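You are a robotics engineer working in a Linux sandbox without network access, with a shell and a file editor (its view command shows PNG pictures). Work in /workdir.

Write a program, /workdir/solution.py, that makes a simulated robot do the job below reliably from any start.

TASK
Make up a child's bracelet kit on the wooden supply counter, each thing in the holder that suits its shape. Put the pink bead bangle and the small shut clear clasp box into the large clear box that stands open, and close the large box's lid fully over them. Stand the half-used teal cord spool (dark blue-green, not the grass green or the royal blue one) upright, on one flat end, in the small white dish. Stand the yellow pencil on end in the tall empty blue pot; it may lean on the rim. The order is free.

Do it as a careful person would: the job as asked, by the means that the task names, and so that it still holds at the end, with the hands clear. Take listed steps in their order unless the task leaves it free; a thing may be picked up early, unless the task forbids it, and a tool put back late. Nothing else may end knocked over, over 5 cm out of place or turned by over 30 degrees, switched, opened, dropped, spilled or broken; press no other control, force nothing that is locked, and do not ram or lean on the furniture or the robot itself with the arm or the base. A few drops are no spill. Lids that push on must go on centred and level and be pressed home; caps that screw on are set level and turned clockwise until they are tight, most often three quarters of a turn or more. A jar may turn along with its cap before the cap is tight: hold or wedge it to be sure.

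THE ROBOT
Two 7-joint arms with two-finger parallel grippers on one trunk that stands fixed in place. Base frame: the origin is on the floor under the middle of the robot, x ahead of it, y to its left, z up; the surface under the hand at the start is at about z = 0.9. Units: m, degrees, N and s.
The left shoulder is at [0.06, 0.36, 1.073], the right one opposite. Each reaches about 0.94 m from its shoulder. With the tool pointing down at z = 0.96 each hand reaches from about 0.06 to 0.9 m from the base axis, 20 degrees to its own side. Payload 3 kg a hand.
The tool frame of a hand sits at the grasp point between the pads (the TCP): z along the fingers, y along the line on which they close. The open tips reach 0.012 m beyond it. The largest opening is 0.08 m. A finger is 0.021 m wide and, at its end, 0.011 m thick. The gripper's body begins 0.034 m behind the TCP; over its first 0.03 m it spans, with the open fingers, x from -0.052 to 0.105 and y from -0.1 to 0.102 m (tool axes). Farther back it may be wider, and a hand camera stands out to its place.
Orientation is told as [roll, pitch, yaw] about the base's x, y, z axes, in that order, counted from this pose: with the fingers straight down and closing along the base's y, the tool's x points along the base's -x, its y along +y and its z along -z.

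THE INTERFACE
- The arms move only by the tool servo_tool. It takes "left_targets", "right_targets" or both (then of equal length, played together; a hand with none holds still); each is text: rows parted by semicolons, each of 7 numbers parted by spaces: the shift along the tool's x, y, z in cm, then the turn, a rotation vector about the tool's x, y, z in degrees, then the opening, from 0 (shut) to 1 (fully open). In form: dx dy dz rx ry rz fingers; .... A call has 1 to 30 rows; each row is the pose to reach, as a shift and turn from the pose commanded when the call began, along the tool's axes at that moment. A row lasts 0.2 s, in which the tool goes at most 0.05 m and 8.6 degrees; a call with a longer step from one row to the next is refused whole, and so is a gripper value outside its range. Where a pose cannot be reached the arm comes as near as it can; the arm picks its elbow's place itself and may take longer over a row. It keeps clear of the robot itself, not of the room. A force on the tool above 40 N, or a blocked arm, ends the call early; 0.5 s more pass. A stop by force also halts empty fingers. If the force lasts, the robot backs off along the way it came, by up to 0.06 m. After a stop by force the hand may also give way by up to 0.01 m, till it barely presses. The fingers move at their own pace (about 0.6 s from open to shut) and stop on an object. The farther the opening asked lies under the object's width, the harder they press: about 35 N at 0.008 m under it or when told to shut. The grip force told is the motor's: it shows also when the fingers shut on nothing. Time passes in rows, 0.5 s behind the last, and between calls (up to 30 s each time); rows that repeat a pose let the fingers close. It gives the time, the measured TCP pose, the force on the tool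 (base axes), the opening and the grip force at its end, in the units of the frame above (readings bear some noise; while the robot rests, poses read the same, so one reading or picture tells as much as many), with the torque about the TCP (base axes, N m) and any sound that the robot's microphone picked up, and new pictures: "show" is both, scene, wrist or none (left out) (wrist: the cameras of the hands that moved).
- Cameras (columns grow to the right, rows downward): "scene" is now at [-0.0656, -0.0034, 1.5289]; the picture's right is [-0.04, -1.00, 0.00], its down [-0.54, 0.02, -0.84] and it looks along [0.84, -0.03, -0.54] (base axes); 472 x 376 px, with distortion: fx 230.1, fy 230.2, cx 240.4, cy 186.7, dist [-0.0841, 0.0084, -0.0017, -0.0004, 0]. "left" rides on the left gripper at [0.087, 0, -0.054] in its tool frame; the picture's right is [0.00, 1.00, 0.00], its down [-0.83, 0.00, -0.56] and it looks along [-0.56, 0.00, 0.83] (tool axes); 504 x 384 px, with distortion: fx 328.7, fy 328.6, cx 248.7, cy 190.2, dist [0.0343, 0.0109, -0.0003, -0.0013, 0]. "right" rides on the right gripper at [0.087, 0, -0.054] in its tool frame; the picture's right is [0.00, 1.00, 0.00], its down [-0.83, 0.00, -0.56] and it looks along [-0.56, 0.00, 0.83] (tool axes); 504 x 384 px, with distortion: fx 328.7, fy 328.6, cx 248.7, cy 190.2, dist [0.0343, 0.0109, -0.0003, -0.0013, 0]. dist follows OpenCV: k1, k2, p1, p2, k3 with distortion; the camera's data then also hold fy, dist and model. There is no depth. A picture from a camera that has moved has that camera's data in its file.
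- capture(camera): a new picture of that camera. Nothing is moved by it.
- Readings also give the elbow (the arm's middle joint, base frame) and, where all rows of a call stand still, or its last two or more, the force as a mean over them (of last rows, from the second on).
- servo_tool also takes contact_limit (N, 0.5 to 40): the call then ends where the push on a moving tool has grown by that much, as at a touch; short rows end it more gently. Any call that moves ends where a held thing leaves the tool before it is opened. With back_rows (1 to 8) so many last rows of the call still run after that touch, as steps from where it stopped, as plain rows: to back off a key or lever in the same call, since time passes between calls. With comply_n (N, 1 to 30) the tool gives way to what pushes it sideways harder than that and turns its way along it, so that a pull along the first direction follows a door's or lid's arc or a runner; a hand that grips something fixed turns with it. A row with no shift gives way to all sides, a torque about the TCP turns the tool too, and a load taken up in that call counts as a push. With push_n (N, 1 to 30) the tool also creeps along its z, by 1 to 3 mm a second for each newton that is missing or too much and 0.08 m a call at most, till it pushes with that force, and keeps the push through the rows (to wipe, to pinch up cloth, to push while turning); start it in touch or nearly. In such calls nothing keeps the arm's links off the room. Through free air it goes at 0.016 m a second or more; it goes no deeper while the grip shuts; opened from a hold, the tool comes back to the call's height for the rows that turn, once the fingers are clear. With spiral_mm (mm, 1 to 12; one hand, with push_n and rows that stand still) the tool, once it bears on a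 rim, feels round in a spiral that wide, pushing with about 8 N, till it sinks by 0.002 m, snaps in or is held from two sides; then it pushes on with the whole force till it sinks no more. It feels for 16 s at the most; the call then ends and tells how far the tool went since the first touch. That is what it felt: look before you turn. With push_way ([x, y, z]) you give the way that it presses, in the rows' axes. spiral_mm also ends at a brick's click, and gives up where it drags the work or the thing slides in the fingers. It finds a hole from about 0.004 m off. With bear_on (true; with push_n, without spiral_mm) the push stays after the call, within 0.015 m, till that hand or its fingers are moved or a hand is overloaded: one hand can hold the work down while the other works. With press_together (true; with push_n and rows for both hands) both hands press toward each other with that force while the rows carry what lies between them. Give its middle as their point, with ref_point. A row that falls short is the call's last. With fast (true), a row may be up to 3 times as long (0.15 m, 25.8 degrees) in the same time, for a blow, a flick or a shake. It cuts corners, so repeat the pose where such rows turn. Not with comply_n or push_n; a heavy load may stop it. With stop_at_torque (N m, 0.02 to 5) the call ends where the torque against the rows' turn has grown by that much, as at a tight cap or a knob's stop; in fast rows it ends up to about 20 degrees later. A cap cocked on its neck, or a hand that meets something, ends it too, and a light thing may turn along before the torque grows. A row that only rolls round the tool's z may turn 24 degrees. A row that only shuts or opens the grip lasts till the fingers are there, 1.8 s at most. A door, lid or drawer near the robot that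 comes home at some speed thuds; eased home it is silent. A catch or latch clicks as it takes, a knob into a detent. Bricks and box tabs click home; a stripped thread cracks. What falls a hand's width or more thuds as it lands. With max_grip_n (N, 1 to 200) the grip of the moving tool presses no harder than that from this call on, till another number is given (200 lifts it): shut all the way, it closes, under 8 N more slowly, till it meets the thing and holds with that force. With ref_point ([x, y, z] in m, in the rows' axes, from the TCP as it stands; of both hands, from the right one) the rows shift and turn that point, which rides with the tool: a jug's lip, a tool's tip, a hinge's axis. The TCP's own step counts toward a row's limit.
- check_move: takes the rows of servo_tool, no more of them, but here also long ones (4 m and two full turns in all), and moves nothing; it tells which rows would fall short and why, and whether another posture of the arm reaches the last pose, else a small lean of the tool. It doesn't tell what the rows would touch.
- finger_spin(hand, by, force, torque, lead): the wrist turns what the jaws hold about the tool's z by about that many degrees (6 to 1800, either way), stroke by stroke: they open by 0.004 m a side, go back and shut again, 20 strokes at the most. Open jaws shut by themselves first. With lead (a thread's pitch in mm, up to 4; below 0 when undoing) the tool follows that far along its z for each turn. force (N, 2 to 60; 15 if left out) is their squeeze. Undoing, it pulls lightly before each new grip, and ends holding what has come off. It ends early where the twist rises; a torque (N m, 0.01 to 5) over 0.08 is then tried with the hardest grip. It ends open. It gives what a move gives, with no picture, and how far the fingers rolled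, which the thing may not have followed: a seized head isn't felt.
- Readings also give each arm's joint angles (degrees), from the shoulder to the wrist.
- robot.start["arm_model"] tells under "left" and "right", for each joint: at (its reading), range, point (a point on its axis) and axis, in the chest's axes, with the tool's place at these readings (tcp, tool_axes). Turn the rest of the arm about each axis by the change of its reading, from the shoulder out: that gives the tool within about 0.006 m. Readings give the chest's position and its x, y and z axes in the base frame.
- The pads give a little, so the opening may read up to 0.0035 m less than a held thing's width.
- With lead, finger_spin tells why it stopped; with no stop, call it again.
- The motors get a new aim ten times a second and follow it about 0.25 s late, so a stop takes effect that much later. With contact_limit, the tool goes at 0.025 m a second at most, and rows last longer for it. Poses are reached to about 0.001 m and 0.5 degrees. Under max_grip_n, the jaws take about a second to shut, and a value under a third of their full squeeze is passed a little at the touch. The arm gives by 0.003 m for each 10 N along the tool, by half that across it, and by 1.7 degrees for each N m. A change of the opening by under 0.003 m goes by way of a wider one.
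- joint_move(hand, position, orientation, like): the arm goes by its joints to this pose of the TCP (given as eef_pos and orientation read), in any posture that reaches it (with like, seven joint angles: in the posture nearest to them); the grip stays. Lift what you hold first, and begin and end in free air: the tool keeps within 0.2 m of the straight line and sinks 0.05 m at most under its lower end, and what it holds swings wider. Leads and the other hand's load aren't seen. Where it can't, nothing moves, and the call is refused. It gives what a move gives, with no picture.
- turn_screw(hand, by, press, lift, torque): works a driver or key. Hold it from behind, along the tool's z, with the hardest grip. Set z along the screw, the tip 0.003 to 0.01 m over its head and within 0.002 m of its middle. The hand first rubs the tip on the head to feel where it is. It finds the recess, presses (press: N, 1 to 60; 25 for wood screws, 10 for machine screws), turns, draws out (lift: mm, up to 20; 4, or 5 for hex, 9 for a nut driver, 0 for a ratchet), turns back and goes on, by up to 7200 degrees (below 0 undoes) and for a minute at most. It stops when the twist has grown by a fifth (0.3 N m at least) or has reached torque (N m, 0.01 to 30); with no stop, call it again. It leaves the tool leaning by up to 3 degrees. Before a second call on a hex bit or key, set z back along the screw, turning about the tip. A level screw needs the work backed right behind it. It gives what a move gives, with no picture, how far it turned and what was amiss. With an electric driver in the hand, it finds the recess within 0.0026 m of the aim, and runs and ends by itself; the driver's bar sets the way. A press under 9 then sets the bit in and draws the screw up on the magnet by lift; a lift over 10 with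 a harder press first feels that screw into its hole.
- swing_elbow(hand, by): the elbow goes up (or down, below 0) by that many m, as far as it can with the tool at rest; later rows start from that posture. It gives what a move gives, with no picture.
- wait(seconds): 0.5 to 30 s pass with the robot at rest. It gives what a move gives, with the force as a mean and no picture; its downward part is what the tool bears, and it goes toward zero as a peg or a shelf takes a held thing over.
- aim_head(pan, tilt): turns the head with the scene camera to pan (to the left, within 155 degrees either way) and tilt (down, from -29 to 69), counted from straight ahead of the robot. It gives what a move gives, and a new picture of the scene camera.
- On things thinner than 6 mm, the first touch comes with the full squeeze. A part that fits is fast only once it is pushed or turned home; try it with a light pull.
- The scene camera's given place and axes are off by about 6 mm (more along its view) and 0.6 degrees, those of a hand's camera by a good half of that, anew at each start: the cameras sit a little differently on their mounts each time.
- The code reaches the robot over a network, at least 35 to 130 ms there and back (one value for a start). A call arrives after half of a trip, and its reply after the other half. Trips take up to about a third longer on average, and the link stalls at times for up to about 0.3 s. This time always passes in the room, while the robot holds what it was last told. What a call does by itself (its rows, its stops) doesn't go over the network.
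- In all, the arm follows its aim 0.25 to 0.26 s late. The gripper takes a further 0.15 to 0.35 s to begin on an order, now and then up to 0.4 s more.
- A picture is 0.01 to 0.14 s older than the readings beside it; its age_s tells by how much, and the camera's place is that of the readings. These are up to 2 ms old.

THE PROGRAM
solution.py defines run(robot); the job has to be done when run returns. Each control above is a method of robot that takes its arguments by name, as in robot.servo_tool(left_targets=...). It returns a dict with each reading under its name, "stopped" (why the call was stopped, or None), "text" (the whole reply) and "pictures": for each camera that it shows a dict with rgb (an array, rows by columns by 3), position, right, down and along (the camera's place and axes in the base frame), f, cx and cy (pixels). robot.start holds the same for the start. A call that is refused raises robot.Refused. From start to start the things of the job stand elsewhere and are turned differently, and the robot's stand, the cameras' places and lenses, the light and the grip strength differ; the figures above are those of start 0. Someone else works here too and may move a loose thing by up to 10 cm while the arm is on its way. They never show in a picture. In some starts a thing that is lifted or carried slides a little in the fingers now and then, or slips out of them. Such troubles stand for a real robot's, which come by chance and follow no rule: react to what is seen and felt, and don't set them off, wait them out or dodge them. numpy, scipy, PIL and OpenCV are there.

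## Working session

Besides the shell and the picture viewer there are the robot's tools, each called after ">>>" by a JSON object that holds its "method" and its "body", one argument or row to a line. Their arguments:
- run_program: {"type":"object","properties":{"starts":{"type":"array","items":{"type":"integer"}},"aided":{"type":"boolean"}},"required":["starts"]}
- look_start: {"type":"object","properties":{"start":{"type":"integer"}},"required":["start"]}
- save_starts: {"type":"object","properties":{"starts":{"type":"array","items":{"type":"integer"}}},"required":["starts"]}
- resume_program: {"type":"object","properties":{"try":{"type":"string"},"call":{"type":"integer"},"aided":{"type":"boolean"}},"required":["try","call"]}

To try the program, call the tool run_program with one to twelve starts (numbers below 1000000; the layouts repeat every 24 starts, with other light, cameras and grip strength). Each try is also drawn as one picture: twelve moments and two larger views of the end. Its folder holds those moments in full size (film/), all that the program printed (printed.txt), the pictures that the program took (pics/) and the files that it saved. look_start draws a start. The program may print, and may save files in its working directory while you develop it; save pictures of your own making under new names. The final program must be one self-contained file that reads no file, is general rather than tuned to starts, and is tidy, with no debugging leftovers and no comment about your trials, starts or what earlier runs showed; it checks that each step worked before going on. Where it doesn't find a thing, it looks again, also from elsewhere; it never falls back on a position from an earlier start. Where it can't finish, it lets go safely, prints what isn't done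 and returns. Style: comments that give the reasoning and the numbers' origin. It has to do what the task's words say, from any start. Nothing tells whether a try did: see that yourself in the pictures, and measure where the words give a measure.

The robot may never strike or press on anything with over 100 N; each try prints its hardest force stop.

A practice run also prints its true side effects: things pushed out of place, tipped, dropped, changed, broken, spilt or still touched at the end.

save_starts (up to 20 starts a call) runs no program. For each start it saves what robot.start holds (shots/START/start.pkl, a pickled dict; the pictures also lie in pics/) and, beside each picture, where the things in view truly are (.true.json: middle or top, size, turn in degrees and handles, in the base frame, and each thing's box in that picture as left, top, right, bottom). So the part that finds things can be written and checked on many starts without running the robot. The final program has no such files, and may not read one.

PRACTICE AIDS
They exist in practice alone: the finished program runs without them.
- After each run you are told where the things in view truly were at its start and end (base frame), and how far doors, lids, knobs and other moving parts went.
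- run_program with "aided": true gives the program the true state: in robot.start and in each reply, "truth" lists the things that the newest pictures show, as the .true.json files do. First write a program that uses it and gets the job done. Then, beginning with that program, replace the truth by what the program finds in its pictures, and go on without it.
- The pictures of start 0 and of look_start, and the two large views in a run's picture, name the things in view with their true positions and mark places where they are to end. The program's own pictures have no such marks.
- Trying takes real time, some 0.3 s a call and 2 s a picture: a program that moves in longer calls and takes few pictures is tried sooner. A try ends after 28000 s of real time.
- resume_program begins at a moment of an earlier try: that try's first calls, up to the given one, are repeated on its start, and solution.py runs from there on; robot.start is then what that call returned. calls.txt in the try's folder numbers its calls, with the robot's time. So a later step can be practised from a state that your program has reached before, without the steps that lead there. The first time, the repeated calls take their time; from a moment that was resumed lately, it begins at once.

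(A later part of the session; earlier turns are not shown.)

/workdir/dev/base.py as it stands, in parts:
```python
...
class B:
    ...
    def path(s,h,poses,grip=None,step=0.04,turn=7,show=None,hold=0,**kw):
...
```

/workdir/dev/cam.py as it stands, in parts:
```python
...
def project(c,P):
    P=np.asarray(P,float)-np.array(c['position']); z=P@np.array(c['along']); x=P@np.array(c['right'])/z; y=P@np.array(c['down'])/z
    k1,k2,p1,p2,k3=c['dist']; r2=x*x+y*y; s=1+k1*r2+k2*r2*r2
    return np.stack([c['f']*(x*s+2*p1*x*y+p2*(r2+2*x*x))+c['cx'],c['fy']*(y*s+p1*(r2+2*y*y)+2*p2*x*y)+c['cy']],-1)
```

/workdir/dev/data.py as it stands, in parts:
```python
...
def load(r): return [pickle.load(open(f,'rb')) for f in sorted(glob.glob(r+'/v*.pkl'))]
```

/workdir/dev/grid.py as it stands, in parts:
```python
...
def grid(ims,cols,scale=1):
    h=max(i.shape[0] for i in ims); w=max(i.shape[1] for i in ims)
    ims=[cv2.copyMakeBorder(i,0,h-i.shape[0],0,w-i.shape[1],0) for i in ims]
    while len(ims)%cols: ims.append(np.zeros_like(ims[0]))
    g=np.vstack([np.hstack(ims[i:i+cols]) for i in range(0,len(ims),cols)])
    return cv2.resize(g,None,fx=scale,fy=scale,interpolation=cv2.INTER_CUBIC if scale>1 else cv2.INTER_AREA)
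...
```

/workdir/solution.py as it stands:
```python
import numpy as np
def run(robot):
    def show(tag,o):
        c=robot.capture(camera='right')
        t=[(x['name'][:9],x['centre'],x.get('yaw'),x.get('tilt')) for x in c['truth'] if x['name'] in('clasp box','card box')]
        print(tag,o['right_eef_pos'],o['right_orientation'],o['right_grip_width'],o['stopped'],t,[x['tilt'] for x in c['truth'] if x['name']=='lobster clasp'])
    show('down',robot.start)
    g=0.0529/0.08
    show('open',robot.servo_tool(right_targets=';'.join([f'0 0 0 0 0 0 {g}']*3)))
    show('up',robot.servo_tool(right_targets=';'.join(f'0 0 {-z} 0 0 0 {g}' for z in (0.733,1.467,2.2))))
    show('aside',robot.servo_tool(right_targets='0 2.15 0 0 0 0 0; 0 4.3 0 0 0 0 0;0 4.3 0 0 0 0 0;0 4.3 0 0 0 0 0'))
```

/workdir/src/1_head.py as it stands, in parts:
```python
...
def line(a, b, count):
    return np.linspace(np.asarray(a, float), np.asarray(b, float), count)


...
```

```bash
cd /workdir; cat > /tmp/c.py <<'E'
import sys; sys.path.insert(0,'/workdir/dev'); from data import *
np.set_printoptions(precision=2,suppress=True,linewidth=200)
def feat(rgb):
    l=np.log(cv2.GaussianBlur(rgb.astype(np.float32),(0,0),0.6)+8); f=np.dstack([l[...,0]-l[...,1],l[...,2]-l[...,1],l[...,1]])
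    m=(f[...,0]>0.02)&(f[...,0]<0.35)&(f[...,1]<-0.17)&(f[...,1]>-0.5)&(f[...,2]>4.2)
    return f-np.median(f[m],0)
def ring(c,r,z,n=24): a=np.linspace(0,6.283,n,endpoint=False); return np.c_[c[0]+r*np.cos(a),c[1]+r*np.sin(a),np.full(n,0.9+z)]
acc={}
for r in RUNS:
    for v in load(r)[:7]:
        f=feat(v['pic']['rgb']); T=v['T']; cam=np.array(v['pic']['position'])
        def add(k,P):
            uv=project(v['pic'],P).round().astype(int); ok=(uv[:,0]>2)&(uv[:,0]<500)&(uv[:,1]>2)&(uv[:,1]<290)
            acc.setdefault(k,[]).extend(f[uv[ok,1],uv[ok,0]])
        def near(c,r,z): d=cam[:2]-c[:2]; d/=np.linalg.norm(d); return np.array([[*(c[:2]+r*d),0.9+z]])
        for n in v['now']:
            c=np.array(T[n]['centre'])
            if n=='bead bangle': add(n,ring(c,.029,.005))
            if n=='pencil': a=np.radians(T[n]['yaw']); add(n,c+np.outer(np.linspace(-.05,.05,9),[np.cos(a),np.sin(a),0])); add('eraser',c+np.outer([-.082],[np.cos(a),np.sin(a),0]))
            if n=='half-used cord spool':
                add('flange',ring(c,.020,.046)); add('hole',ring(c,.005,.046,4))
                if np.linalg.norm(cam[:2]-c[:2])>.15: add('teal',near(c,.019,.018))
            if n in('grass green cord spool','royal blue cord spool'): add(n,near(c,.022,.02))
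            if n=='sorting dish': add('dishrim',ring(c,.0405,.033)); add('dishin',ring(c,.02,.033))
            if n=='spare tool pot': add('pot',np.vstack([ring(c,.05,.109),ring(c,.04,.05)]))
            if n=='bead jar lid': add(n,ring(c,.02,.1))
            if n=='microfibre cloth': add(n,ring(c,.05,.003))
            if n=='clasp box': add(n,ring(c,.012,.008))
            if n=='card box': add(n,ring(c,.03,.02))
            if n=='spray bottle': add('label',near(c,.028,.07)); add('bottle',near(c,.028,.14))
for k,a in acc.items():
    if len(a): print('%24s %4d'%(k,len(a)),*[np.percentile(np.array(a)[:,i],[5,25,50,75,95]) for i in range(3)])
ims=[]
for r,i in ((RUNS[1],0),(RUNS[4],3),(RUNS[13],3),(RUNS[12],1)):
    v=load(r)[i]; f=feat(v['pic']['rgb']); g=lambda x,s:cv2.cvtColor(np.clip(128+s*x,0,255).astype(np.uint8),cv2.COLOR_GRAY2BGR)
    def ridge(x,s):
        b=cv2.GaussianBlur(x,(0,0),s); xx=cv2.Sobel(b,-1,2,0)/4; yy=cv2.Sobel(b,-1,0,2)/4; xy=cv2.Sobel(b,-1,1,1)/4
        return -((xx+yy)/2-np.hypot((xx-yy)/2,xy))*s*s
    ims+=[v['pic']['rgb'][...,::-1],g(f[...,1]-f[...,0],300),g(ridge(f[...,1]+f[...,2],1.)-.03,3000),g(ridge(f[...,1]-f[...,0],1.)-.03,3000)]
cv2.imwrite('dev/g.png',grid(ims,4,1))
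E
python3 /tmp/c.py
```

```text
             bead bangle 1602 [-0.03  0.06  0.26  0.43  0.53] [0.01 0.11 0.23 0.4  0.49] [-0.78 -0.55 -0.4  -0.21  0.08]
                card box 2061 [-0.07 -0.04 -0.03 -0.02 -0.01] [0.01 0.02 0.03 0.04 0.1 ] [-0.15 -0.07 -0.02  0.02  0.09]
               clasp box 1775 [-0.1  -0.08 -0.08 -0.07 -0.06] [0.06 0.08 0.09 0.11 0.14] [-0.17 -0.11 -0.07 -0.02  0.06]
                  flange 1725 [-0.16 -0.12 -0.12 -0.11 -0.04] [0.08 0.2  0.21 0.22 0.23] [-0.32  0.14  0.22  0.27  0.32]
                    hole  289 [-0.14 -0.12 -0.1  -0.08 -0.06] [0.13 0.16 0.17 0.18 0.2 ] [-0.81 -0.68 -0.62 -0.56 -0.44]
                    teal   77 [-0.95 -0.83 -0.76 -0.68 -0.58] [0.14 0.15 0.16 0.17 0.19] [-0.89 -0.74 -0.67 -0.62 -0.52]
                 dishrim 1692 [-0.11 -0.1  -0.08 -0.03  0.01] [-0.    0.07  0.16  0.18  0.2 ] [-0.31 -0.1  -0.01  0.06  0.14]
                  dishin 1696 [-0.11 -0.11 -0.1  -0.1  -0.09] [0.17 0.18 0.19 0.2  0.21] [-0.29 -0.16 -0.05  0.02  0.1 ]
                  pencil  572 [-0.02  0.01  0.02  0.04  0.06] [-0.76 -0.62 -0.48 -0.33 -0.06] [-0.31 -0.14 -0.03  0.04  0.14]
                  eraser   63 [0.   0.14 0.2  0.25 0.27] [0.   0.06 0.11 0.15 0.17] [-0.49 -0.34 -0.26 -0.18 -0.03]
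                     pot 2376 [-1.16 -1.05 -0.89 -0.47 -0.3 ] [0.57 0.68 0.87 0.96 1.01] [-1.31 -1.05 -0.87 -0.73 -0.55]
        microfibre cloth  740 [-0.68 -0.67 -0.66 -0.65 -0.64] [-0.27 -0.26 -0.25 -0.24 -0.22] [-0.39 -0.35 -0.33 -0.31 -0.27]
                   label   27 [-0.32 -0.26 -0.15 -0.08 -0.01] [-0.74 -0.59 -0.48 -0.32  0.1 ] [-0.72 -0.59 -0.51 -0.33 -0.03]
                  bottle    5 [-0.09 -0.09 -0.09 -0.09 -0.08] [0.14 0.16 0.17 0.18 0.18] [-1.02  0.11  0.13  0.14  0.17]
            bead jar lid  240 [1.01 1.11 1.19 1.21 1.23] [0.41 0.43 0.44 0.46 0.47] [-1.11 -1.09 -1.07 -1.01 -0.88]
```

View /workdir/dev/g.png

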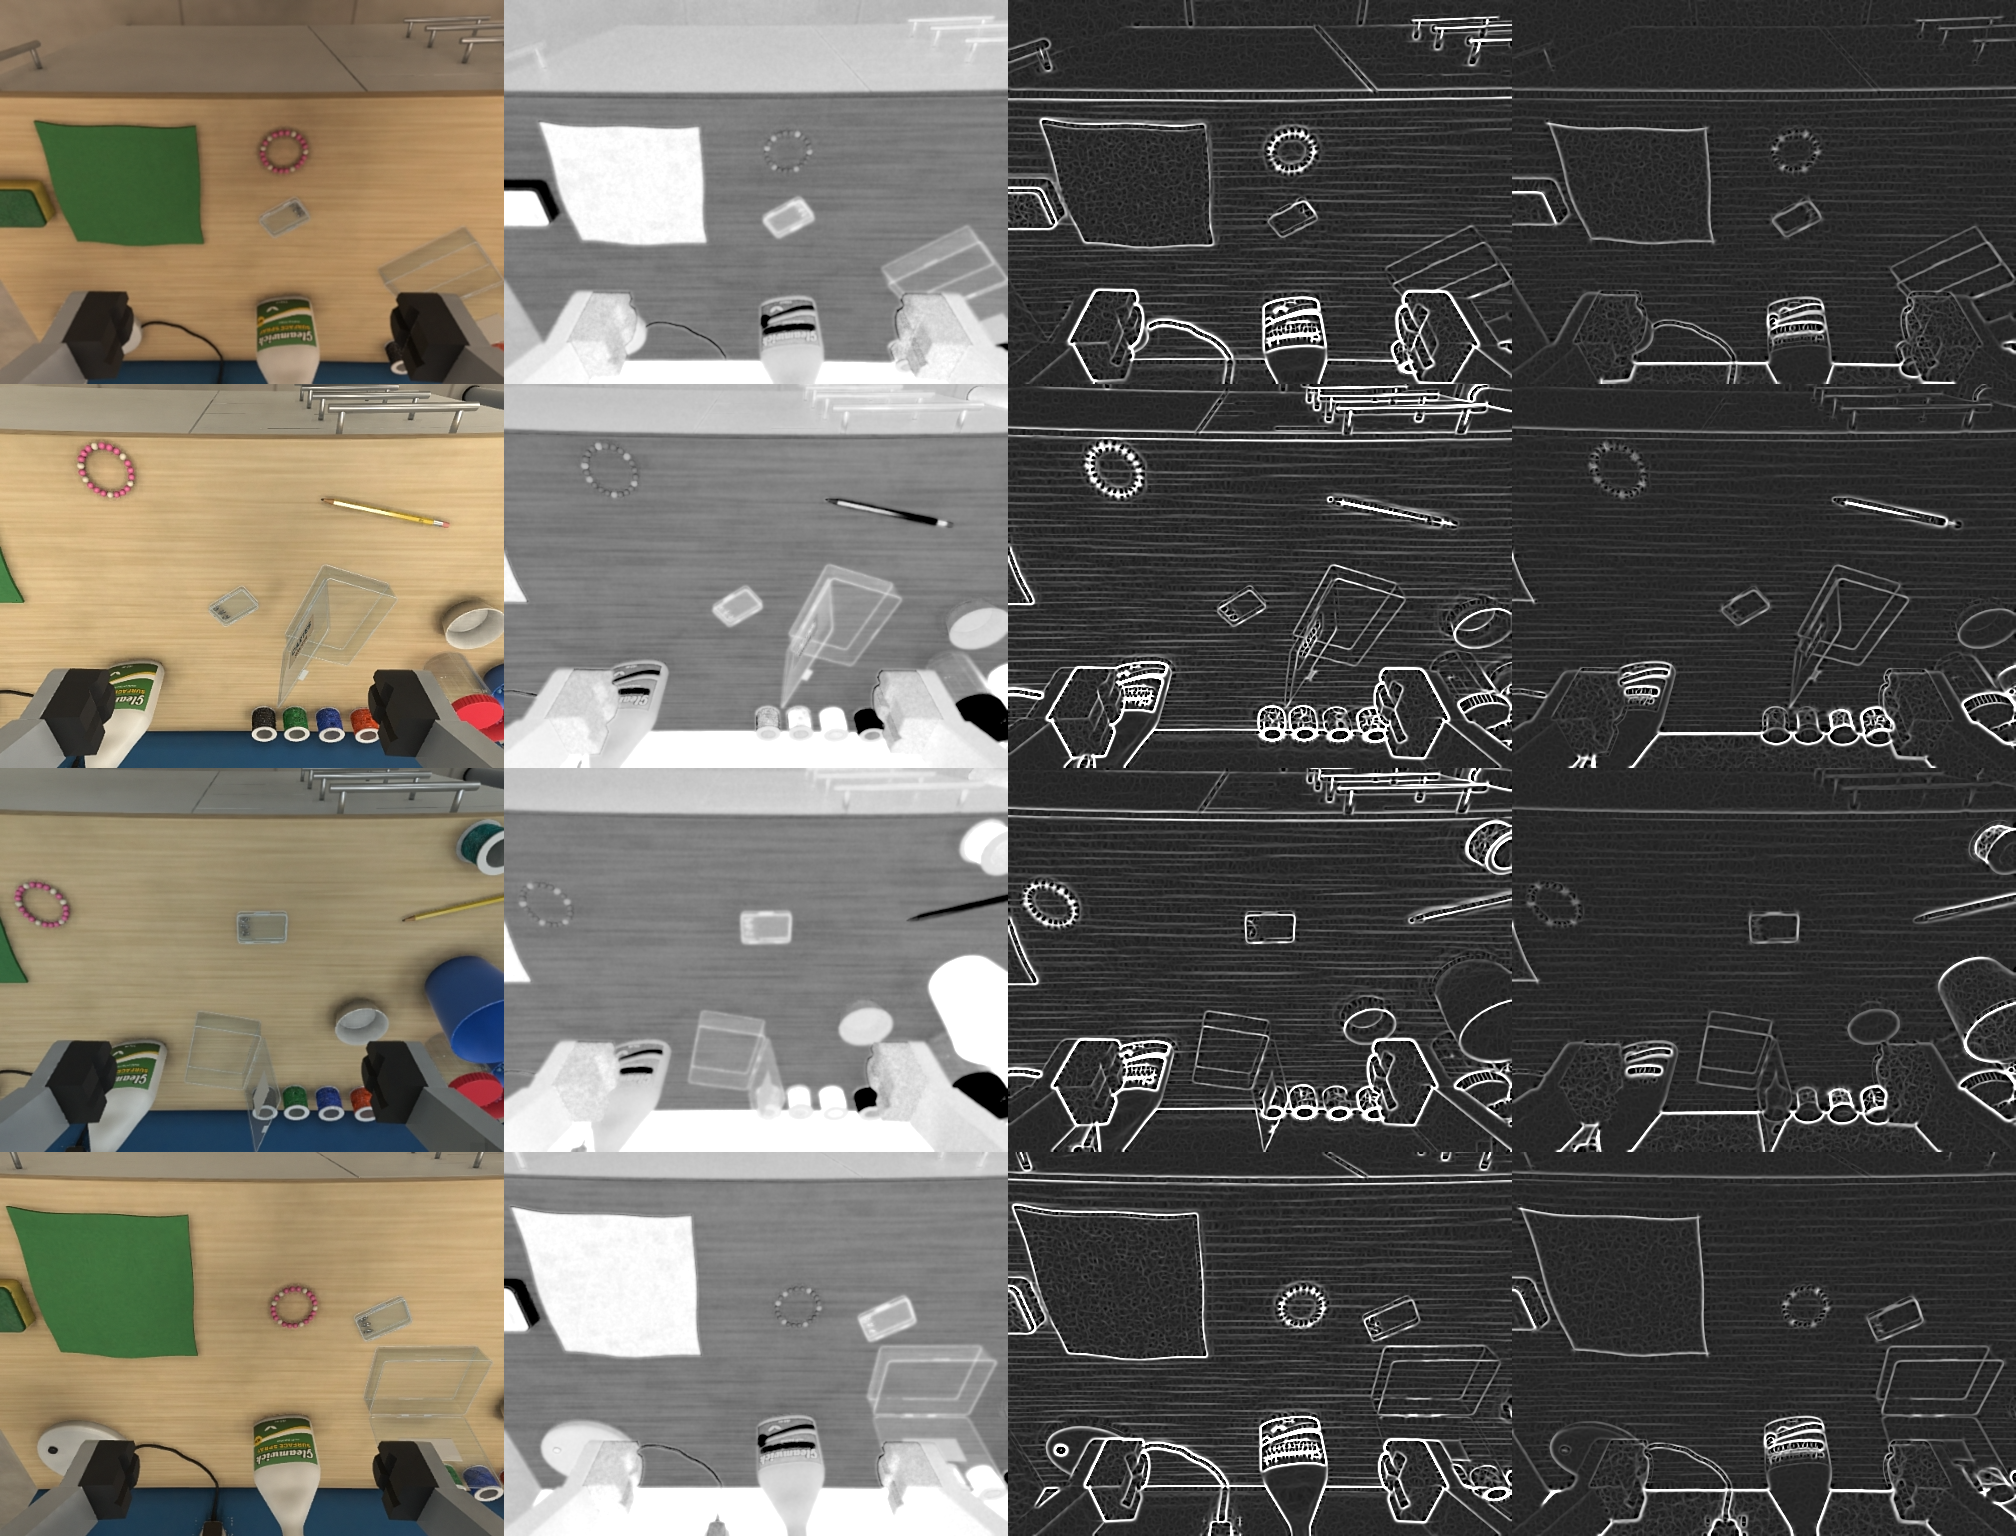

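```bash
cd /workdir; cat > /tmp/c.py <<'E'
import sys; sys.path.insert(0,'/workdir/dev'); from data import *
# ortho crops of things at truth, to read sizes off
def ortho(v,c,yaw,z,hx,hy,res=0.00025):
    a=np.radians(yaw); X,Y=np.meshgrid(np.arange(-hx,hx,res),np.arange(hy,-hy,-res))
    P=np.dstack([c[0]+X*np.cos(a)-Y*np.sin(a),c[1]+X*np.sin(a)+Y*np.cos(a),0*X+0.9+z])
    uv=project(v['pic'],P).astype(np.float32); im=cv2.remap(v['pic']['rgb'][...,::-1].copy(),uv[...,0],uv[...,1],cv2.INTER_CUBIC)
    for k in np.arange(-0.1,0.1001,0.01):
        x=int((k+hx)/res); y=int((hy-k)/res); n=14 if abs(k)<1e-6 else 7
        cv2.line(im,(x,0),(x,n),(0,0,255),1); cv2.line(im,(0,y),(n,y),(0,0,255),1)
    return im
ims=[]
V=load(RUNS[0])
for i,v in enumerate(V): print(i,v['tag'],v['hold'] and v['hold'][0],end='; ')
def o(v,n,z,hx,hy): t=v['T'][TN[n]]; ims.append(ortho(v,t['centre'],t['yaw'],z,hx,hy))
o(V[7],'clasp',0.001,.06,.05); o(V[7],'clasp',0.014,.06,.05); o(V[19],'spool',0.046,.06,.05); o(V[22],'dish',0.033,.06,.05)
g=grid(ims,4); ims=[]
o(V[23],'pencil',0.004,.12,.02); o(load(RUNS[12])[-4],'pencil',0.004,.12,.02)
g2=grid(ims,2); ims=[]
o(V[5],'pot',0.109,.08,.08); o(V[4],'pot',0.0,.08,.08);o(V[2],'dish',0.0,.08,.08)
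g3=grid(ims,3)
cv2.imwrite('dev/g.png',np.vstack([x[:,:1920] for x in (g,g2,g3)]))
E
python3 /tmp/c.py
```

```text
0 survey None; 1 survey None; 2 survey None; 3 survey None; 4 survey None; 5 survey None; 6 survey None; 7 ('clasp',) None; 8 ('clasp',) None; 9 ('box',) clasp; 10 ('clasp',) None; 11 ('bangle',) None; 12 ('bangle',) None; 13 ('bangle',) None; 14 ('bangle',) None; 15 ('box',) bangle; 16 ('bangle',) None; 17 ('box',) None; 18 ('box',) None; 19 ('spool',) None; 20 ('spool',) None; 21 ('dish',) spool; 22 ('spool',) None; 23 ('pencil',) None; 24 ('pencil',) None; 25 ('pot',) pencil; 26 ('pencil',) None; 
```

View /workdir/dev/g.png

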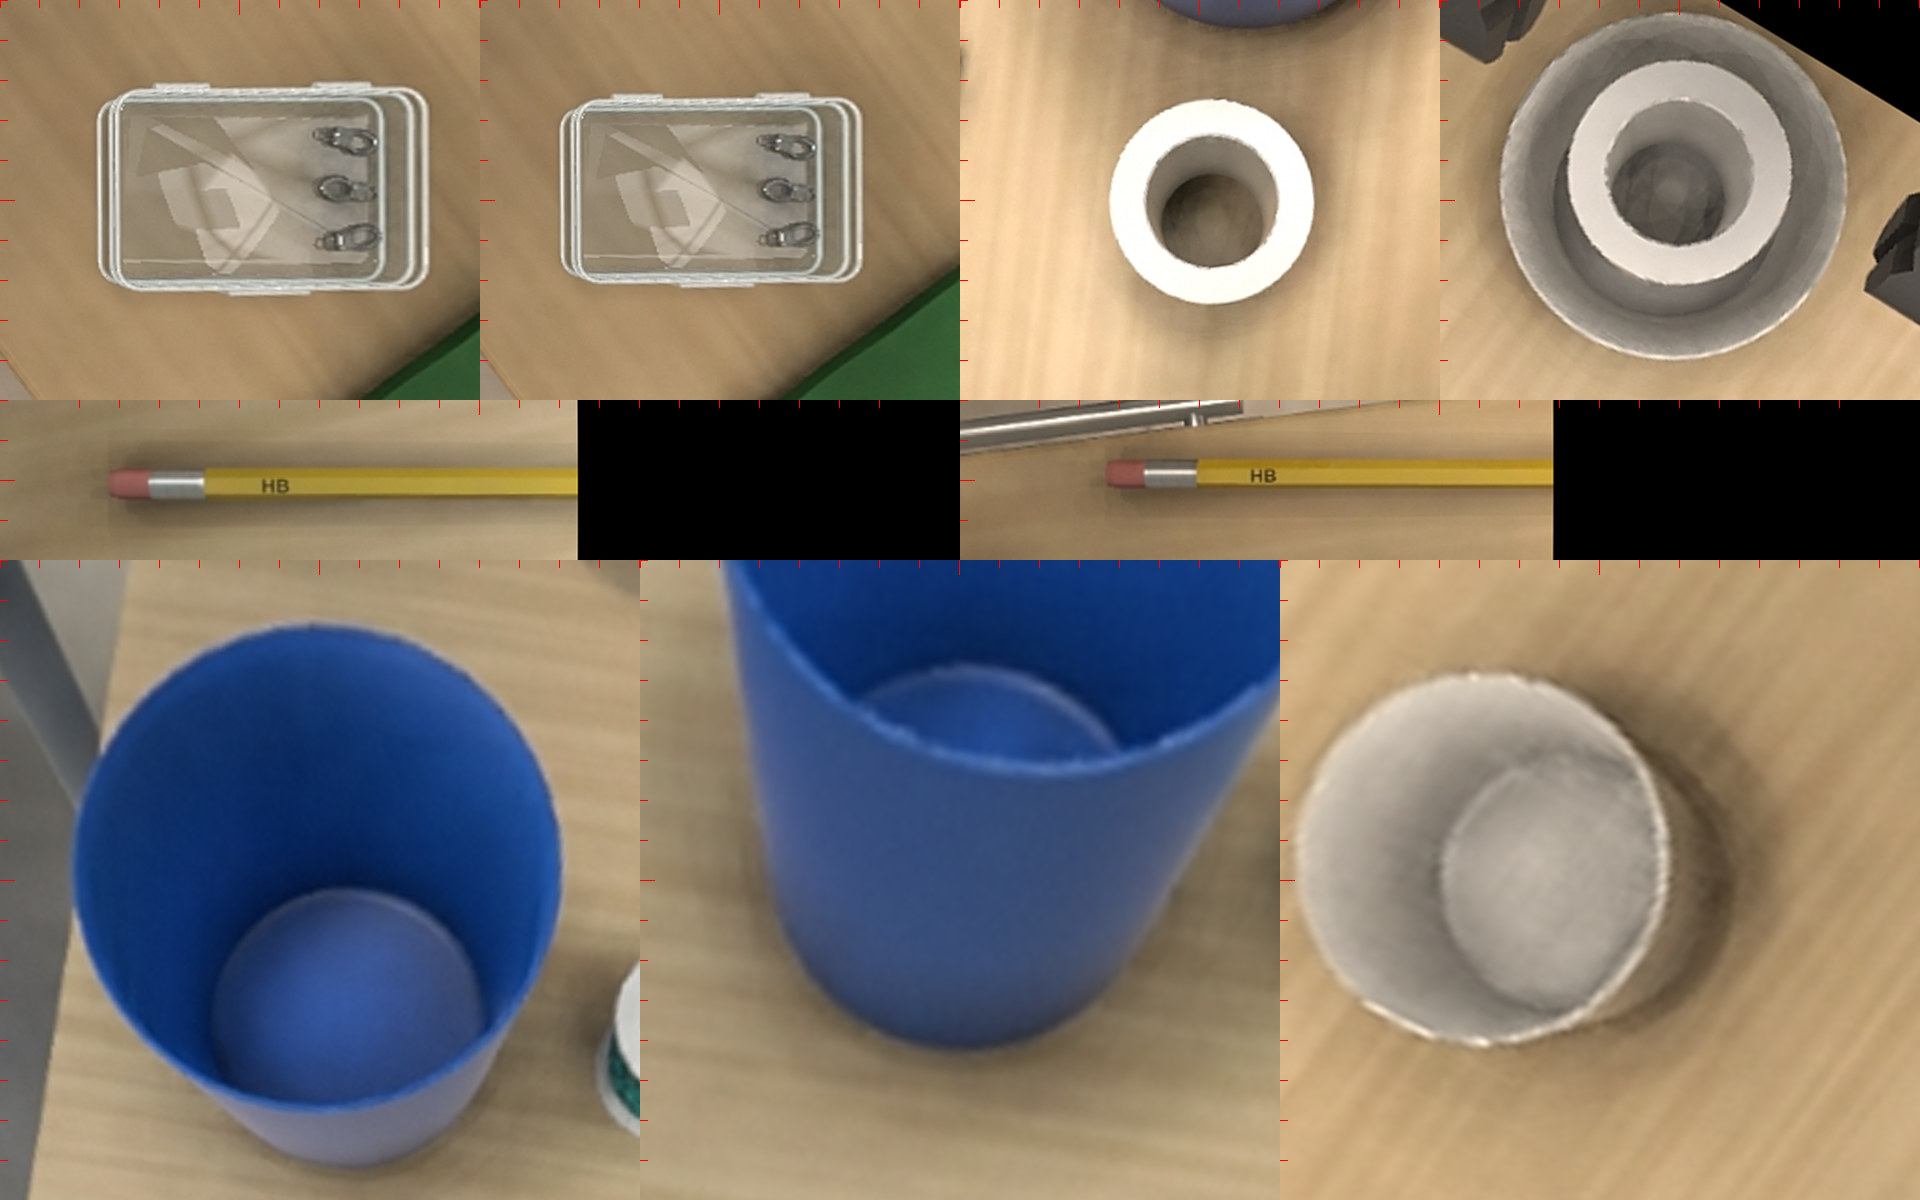

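```bash
cd /workdir; ls; ls src dev; wc -l src/* dev/*.py; cat dev/build.sh; cat src/1_head.py
```

```text
dev
pics
runs
shots
solution.py
src
start0
dev:
__pycache__
aided_sight.py
base.py
build.sh
cam.py
data.py
g.png
grid.py
lay.py
m0.png
m1.png
mont.py
offplan.py
tab.py

src:
1_head.py
3_arm.py
4_plan.py
5_job.py
  129 src/1_head.py
  187 src/3_arm.py
  215 src/4_plan.py
  340 src/5_job.py
   39 dev/aided_sight.py
   39 dev/base.py
    5 dev/cam.py
    7 dev/data.py
   13 dev/grid.py
    7 dev/lay.py
   10 dev/mont.py
   31 dev/offplan.py
   21 dev/tab.py
 1043 total
cd /workdir
if [ "$1" = aided ]; then cat src/1_head.py dev/aided_sight.py src/3_arm.py src/4_plan.py src/5_job.py > solution.py; fi
python3 -c "import ast;ast.parse(open('solution.py').read())"
"""Make up the bracelet kit: clasp box and bangle into the large box, lid shut, spool
into the dish, pencil into the pot.

Things are found by fitting their known shapes to the pictures of the hand cameras.
Each move is chosen from many candidates by the arm's reach and by its distance from
all that stands on the counter.  A thing is looked at again right before it is gripped,
a holder right before it is filled, and each result once the hand has let go.

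Units: m, degrees, N.  A "spot" is (x, y, yaw) of a thing.  A "pose" of a hand is
(x, y, z, yaw, lean about x, lean about y); its yaw is not wrapped, so that a blend of
two poses turns the wrist the way that its last joint allows.
"""
import heapq
import itertools
from collections import namedtuple

import cv2
import numpy as np
from scipy.spatial.transform import Rotation

# ------------------------------------------------------------------ sizes and geometry

TABLE = 0.9                               # the counter's top; each grip feels for it too

# The things, measured from pictures at known distances.
BOX = np.array([0.150, 0.111, 0.036])     # large box; its hinge runs along the +y rim
BOX_FLOOR, BOX_INNER = 0.002, 0.0535       # its floor; from its middle to the long walls
LID_OPEN = 100.0                          # where a lid left standing open is looked for first
CLASP = np.array([0.068, 0.045, 0.015])   # the shut clasp box
RING_R, BEAD = 0.029, 0.008               # bangle: circle through the beads, bead's width
SPOOL_R, SPOOL_H = 0.0245, 0.046
DISH_R, DISH_H, DISH_FLOOR = 0.0415, 0.033, 0.004
PENCIL_L, PENCIL_D = 0.172, 0.008
POT_R, POT_FOOT_R, POT_H = 0.059, 0.046, 0.109

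# Where the middle of each loose thing lies over its support, and its half sizes.
HALF = {"clasp": CLASP / 2,
        "bangle": np.array([RING_R + BEAD / 2, RING_R + BEAD / 2, BEAD / 2]),
        "spool": np.array([SPOOL_R, SPOOL_R, SPOOL_H / 2]),
        "pencil": np.array([PENCIL_L, PENCIL_D, PENCIL_D]) / 2}
ROUND = ("bangle", "spool")
HOLDER = {"clasp": "box", "bangle": "box", "spool": "dish", "pencil": "pot"}

# The hand, from its data sheet.
OPENING, TIP, FINGER_HALF = 0.08, 0.012, 0.0105
DOWN = np.diag([-1.0, 1.0, -1.0])         # the tool's axes at orientation zero
UP = np.array([0.0, 0.0, 1.0])


def rot(x=0.0, y=0.0, z=0.0):
    """The rotation matrix of a rotation vector in degrees."""
    return cv2.Rodrigues(np.radians([float(x), float(y), float(z)]))[0]


def rotvec(matrix):
    """The rotation vector of a matrix, by way of its quaternion (sound near half turns too)."""
    return Rotation.from_matrix(matrix).as_rotvec(degrees=True)


def unit(v):
    return v / (np.linalg.norm(v) + 1e-12)


def wrap(angle, period=360.0):
    return (angle + period / 2) % period - period / 2


def axes(pose):
    """The tool's axes at a pose, as columns."""
    return rot(pose[4], pose[5]) @ rot(z=pose[3]) @ DOWN


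def pose_of(point, tool, near_yaw):
    """The pose with this grasp point and these axes whose yaw is nearest to near_yaw."""
    z = tool[:, 2]
    lean = unit(np.array([z[1], -z[0]])) * np.degrees(np.arccos(np.clip(-z[2], -1, 1)))
    turn = rot(*lean).T @ tool @ DOWN
    yaw = np.degrees(np.arctan2(turn[1, 0], turn[0, 0]))
    return np.array([*point, near_yaw + wrap(yaw - near_yaw), *lean])


def shifted(pose, by):
    return np.concatenate([pose[:3] + by, pose[3:]])


def backed(pose, by):
    """The pose drawn back along the fingers."""
    return shifted(pose, -by * axes(pose)[:, 2])


def blend(a, b, step, turn):
    """Poses from behind a up to b, at most step and turn apart."""
    d = b - a
    n = int(np.ceil(max(np.linalg.norm(d[:3]) / step, (abs(d[3]) + np.hypot(*d[4:])) / turn, 1)))
    return [a + d * i / n for i in range(1, n + 1)]


def at_spot(spot, points):
    """Points of a thing's own frame (origin on the counter) in the base frame."""
    return np.asarray(points, float) @ rot(z=spot[2]).T + [spot[0], spot[1], TABLE]


def seen_from(spot, xy):
    """A place on the counter in the frame of a thing."""
    return rot(z=-spot[2])[:2, :2] @ (np.asarray(xy[:2]) - spot[:2])


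def following(pose, old, new):
    """A pose that was made for a thing at one spot, moved along with it to another."""
    turn = rot(z=wrap(new[2] - old[2]))
    point = turn @ (pose[:3] - [old[0], old[1], 0]) + [new[0], new[1], 0]
    return pose_of(point, turn @ axes(pose), pose[3])


def circle(radius, z, count, centre=(0.0, 0.0), stretch=1.0):
    a = np.linspace(0, 2 * np.pi, count, endpoint=False)
    return np.column_stack([centre[0] + radius * np.cos(a),
                            centre[1] + stretch * radius * np.sin(a), np.full(count, z)])


def line(a, b, count):
    return np.linspace(np.asarray(a, float), np.asarray(b, float), count)


def on_lid(x, radius, angle, above=0.0):
    """A point of the large lid, that far from the hinge, in the box's frame."""
    c, s = np.cos(np.radians(angle)), np.sin(np.radians(angle))
    return np.array([x, BOX[1] / 2 - radius * c + above * s, BOX[2] + radius * s + above * c])
```

```bash
cd /workdir; cat src/3_arm.py
```

```text
# ------------------------------------------------------------------------------ the arm

# How a thing sits in the hand: its middle and its axes in the tool's frame.
Hold = namedtuple("Hold", "name point axes")


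def hand_boxes(width):
    """The hand as boxes (low corner, high corner) in the tool's frame, the fingers first.

    Measured on side views: a finger is 12 mm thick over its pad and 26 mm at its root.
    """
    tip, root = width / 2 + 0.012, width / 2 + 0.026
    return np.array([[[-0.0105, -tip, -0.010], [0.0105, tip, TIP]],
                     [[-0.012, -root, -0.034], [0.012, root, -0.014]],
                     [[-0.024, -0.104, -0.125], [0.024, 0.104, -0.034]],     # body
                     [[-0.053, -0.020, -0.085], [0.0, 0.020, -0.042]],       # block on its back
                     [[0.0, -0.016, -0.100], [0.112, 0.016, -0.042]],        # camera and stalk
                     [[-0.040, -0.095, -0.160], [0.040, 0.095, -0.112]]])    # wrist's buttons


def corners(box):
    return np.array(list(itertools.product(*np.asarray(box).T)))


class Arm:
    """One arm: a rough model to rank poses by, and the calls that move it."""

    def __init__(self, robot, side):
        self.robot, self.side = robot, side
        model = robot.start["arm_model"][side]
        joints, tcp = np.array(model["point"]), np.array(model["tcp"])
        along = np.array(model["tool_axes"])[2]
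        self.shoulder = joints[0] + robot.start["chest position"]
        self.upper = np.linalg.norm(joints[3] - joints[0])
        self.fore = np.linalg.norm(joints[5] - joints[3])
        self.length = (tcp - joints[5]) @ along
        self.offset = np.linalg.norm(tcp - joints[5] - self.length * along)
        # The last joint's range, as the hand's yaw counted from the arm's own heading.
        self.twists = sorted(-np.sign(np.dot(model["axis"][6], along)) * np.array(model["range"][6]))
        self.home = np.array([0.34, np.copysign(0.42, self.shoulder[1]), TABLE + 0.35, 0, 0, 0])
        self.reading = robot.start
        self.aim = self.measured(0.0)            # the commanded pose, which rows count from
        self.opening = self.width
        self.hold = None

    # ---- model

    def heading(self, point):
        return np.degrees(np.arctan2(point[1] - self.shoulder[1], point[0] - self.shoulder[0]))

    def poses(self, point, tool):
        """The poses for this place of the tool: near the wrist's stops there are two."""
        pose = pose_of(point, tool, self.heading(point) + np.mean(self.twists))
        twist = pose[3] - self.heading(point)
        turns = [t for t in (0, 360, -360) if self.twists[0] - 30 < twist + t < self.twists[1] + 30]
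        return [pose + [0, 0, 0, t, 0, 0] for t in turns]

    def skeleton(self, pose):
        """With the elbow up: the wrist's two joints, the elbow, the forearm's axis, spare reach."""
        z = axes(pose)[:, 2]
        head = pose[:3] - self.length * z
        forearm = unit(head - self.shoulder)
        for _ in range(2):
            wrist = head - self.offset * unit(forearm - (forearm @ z) * z)
            span = np.linalg.norm(wrist - self.shoulder)
            out = (wrist - self.shoulder) / span
            up = unit(UP - out[2] * out)
            a = (span ** 2 + self.upper ** 2 - self.fore ** 2) / (2 * span)
            elbow = self.shoulder + a * out + np.sqrt(max(self.upper ** 2 - a * a, 0)) * up
            # The elbow sits off the forearm's axis, which so points 12 degrees lower.
            chord = unit(wrist - elbow)
            forearm = unit(chord - 0.21 * unit(up - (up @ chord) * chord))
        return head, wrist, elbow, forearm, self.upper + self.fore - span

    def strain(self, pose):
        """0 for an easy pose, more near the arm's limits, infinite beyond them."""
        head, wrist, _, forearm, spare = self.skeleton(pose)
        tool, out = axes(pose), head - wrist
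        twist = np.degrees(np.arctan2(-out @ tool[:, 1], -out @ tool[:, 0]))
        rough = pose[3] - self.heading(pose)
        twist = rough + wrap(twist - rough)
        over = max(self.twists[0] - twist, twist - self.twists[1])
        bend = np.degrees(np.arccos(np.clip(forearm @ tool[:, 2], -1, 1)))
        # A swing of the elbow makes up for some 25 degrees beyond the last joint's stop;
        # a wrist that is nearly straight would have to flip.
        if not 0.003 < spare < 0.45 or over > 25 or bend < 15:
            return np.inf
        return 2 * max(0, 1 - spare / 0.04) ** 2 + max(0, over + 15) / 15 + max(0, 40 - bend) / 25

    def clearance(self, pose, cloud, width, hold=None, fingers=True):
        """The least distance of hand, wrist, forearm and held thing from a cloud of points.

        The counter counts for all but the fingers and the held thing, which have to touch it.
        """
        tool, boxes = axes(pose), hand_boxes(width)
        middle, half = boxes.mean(1), (boxes[:, 1] - boxes[:, 0]) / 2
        least = (pose[2] + middle[2:] @ tool[2] - half[2:] @ np.abs(tool[2])).min() - TABLE
        local = (cloud - pose[:3]) @ tool
        local = local[np.einsum("ij,ij->i", local, local) < 0.25 ** 2]
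        if len(local):
            first = 0 if fingers else 2
            gaps = np.maximum(np.abs(local[:, None] - middle[first:]) - half[first:], 0)
            least = min(least, np.sqrt(np.einsum("ijk,ijk->ij", gaps, gaps).min()))
            if hold:
                offsets = np.abs((local - hold.point) @ hold.axes)
                if hold.name in ROUND:
                    offsets[:, 0], offsets[:, 1] = np.hypot(offsets[:, 0], offsets[:, 1]), 0
                gaps = np.maximum(offsets - HALF[hold.name], 0)
                least = min(least, np.sqrt(np.einsum("ij,ij->i", gaps, gaps).min()))
        # The links as round bars; the forearm carries its wrist by a blade on its inner side.
        head, wrist, elbow, forearm, _ = self.skeleton(pose)
        side = np.copysign(0.075, -self.shoulder[1]) * unit(np.cross(forearm, tool[:, 2]))
        bars = [(pose[:3] - 0.15 * tool[:, 2], pose[:3] - 0.25 * tool[:, 2], 0.048),
                (head, wrist, 0.056), (wrist, elbow, 0.06),
                (wrist + side, wrist + side - 0.2 * forearm, 0.05)]
        tall = cloud[cloud[:, 2] > min(wrist[2], bars[0][0][2]) - 0.11]
        for a, b, radius in bars:
            least = min(least, min(a[2], b[2]) - radius - TABLE)
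            if len(tall):
                d = tall - a
                d = d - np.clip(d @ (b - a) / ((b - a) @ (b - a)), 0, 1)[:, None] * (b - a)
                least = min(least, np.sqrt(np.einsum("ij,ij->i", d, d).min()) - radius)
        return least

    # ---- readings and moves

    @property
    def width(self):
        return self.reading[self.side + "_grip_width"]

    def measured(self, near_yaw=None):
        tool = Rotation.from_euler("xyz", self.reading[self.side + "_orientation"], degrees=True)
        return pose_of(self.reading[self.side + "_eef_pos"], tool.as_matrix() @ DOWN,
                       self.aim[3] if near_yaw is None else near_yaw)

    def rows(self, poses):
        """The targets' text for these poses, counted from the commanded one."""
        tool, grip = axes(self.aim), np.clip(self.opening / OPENING, 0, 1)
        rows = [[*(100 * (p[:3] - self.aim[:3]) @ tool), *rotvec(tool.T @ axes(p)), grip] for p in poses]
        return {self.side + "_targets": "; ".join(" ".join(f"{v:.3f}" for v in row) for row in rows)}

    def reaches(self, poses):
        """Whether the robot's own check lets the arm run through these poses."""
        rows = [p for a, b in zip([self.aim] + poses, poses) for p in blend(a, b, 0.5, 60)]
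        if len(rows) > 30:
            rows = [rows[i] for i in np.linspace(0, len(rows) - 1, 30).round().astype(int)]
        text = self.robot.check_move(**self.rows(rows))["text"]
        import re; self.why = text[-420:].replace(chr(10), ' '), [(rows[int(k)-1], round(self.skeleton(rows[int(k)-1])[4], 3)) for k in re.findall(r'row (\d+)', text)[:1]]
        return "every row is in reach" in text

    def move(self, poses, opening=None, step=0.03, rest=1, **options):
        """Runs through the poses; tells whether it got to the last one.

        The arm follows 0.25 s late, so each pose is given twice, lest the corner be cut.
        """
        if opening is not None:
            self.opening = opening
        rows = []
        for a, b in zip([self.aim] + poses, poses):
            rows += blend(a, b, step, 7.5) + [b]
        rows = rows[:-1] + rows[-1:] * rest
        calls = int(np.ceil(len(rows) / 30))
        for part in np.array_split(np.array(rows), calls):
            self.reading = self.robot.servo_tool(**self.rows(part), **options)
            cut_short = self.reading["stopped"] or "out of reach" in self.reading["text"]
            if cut_short:
                if 'contact_limit' not in options: log('CUT', self.side, self.reading['stopped'], [l for l in self.reading['text'].split(chr(10)) if 'reach' in l], self.measured(), part[-1])
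                passed = np.vstack([self.aim, part])
                misses = [np.linalg.norm(((self.measured(p[3]) - p) * [1, 1, 1, .002, .002, .002]))
                          for p in passed]
                self.aim = self.measured(passed[int(np.argmin(misses))][3])
                return False
            # Readings scatter by 1 mm round the commanded pose: going half the way to
            # them keeps our count of it from drifting, without taking on their noise.
            self.aim = (part[-1] + self.measured(part[-1][3])) / 2
        return True

    def feel(self, pose, force=3.0):
        """Creeps toward a pose; tells whether it met something on the way."""
        self.move([pose], step=0.003, rest=0, contact_limit=force)
        return bool(self.reading["stopped"])

    def set_fingers(self, opening, **options):
        """Opens or shuts in place; under a force limit the jaws need up to 1.4 s."""
        self.move([self.aim], opening, rest=7 if options else 3, **options)
```

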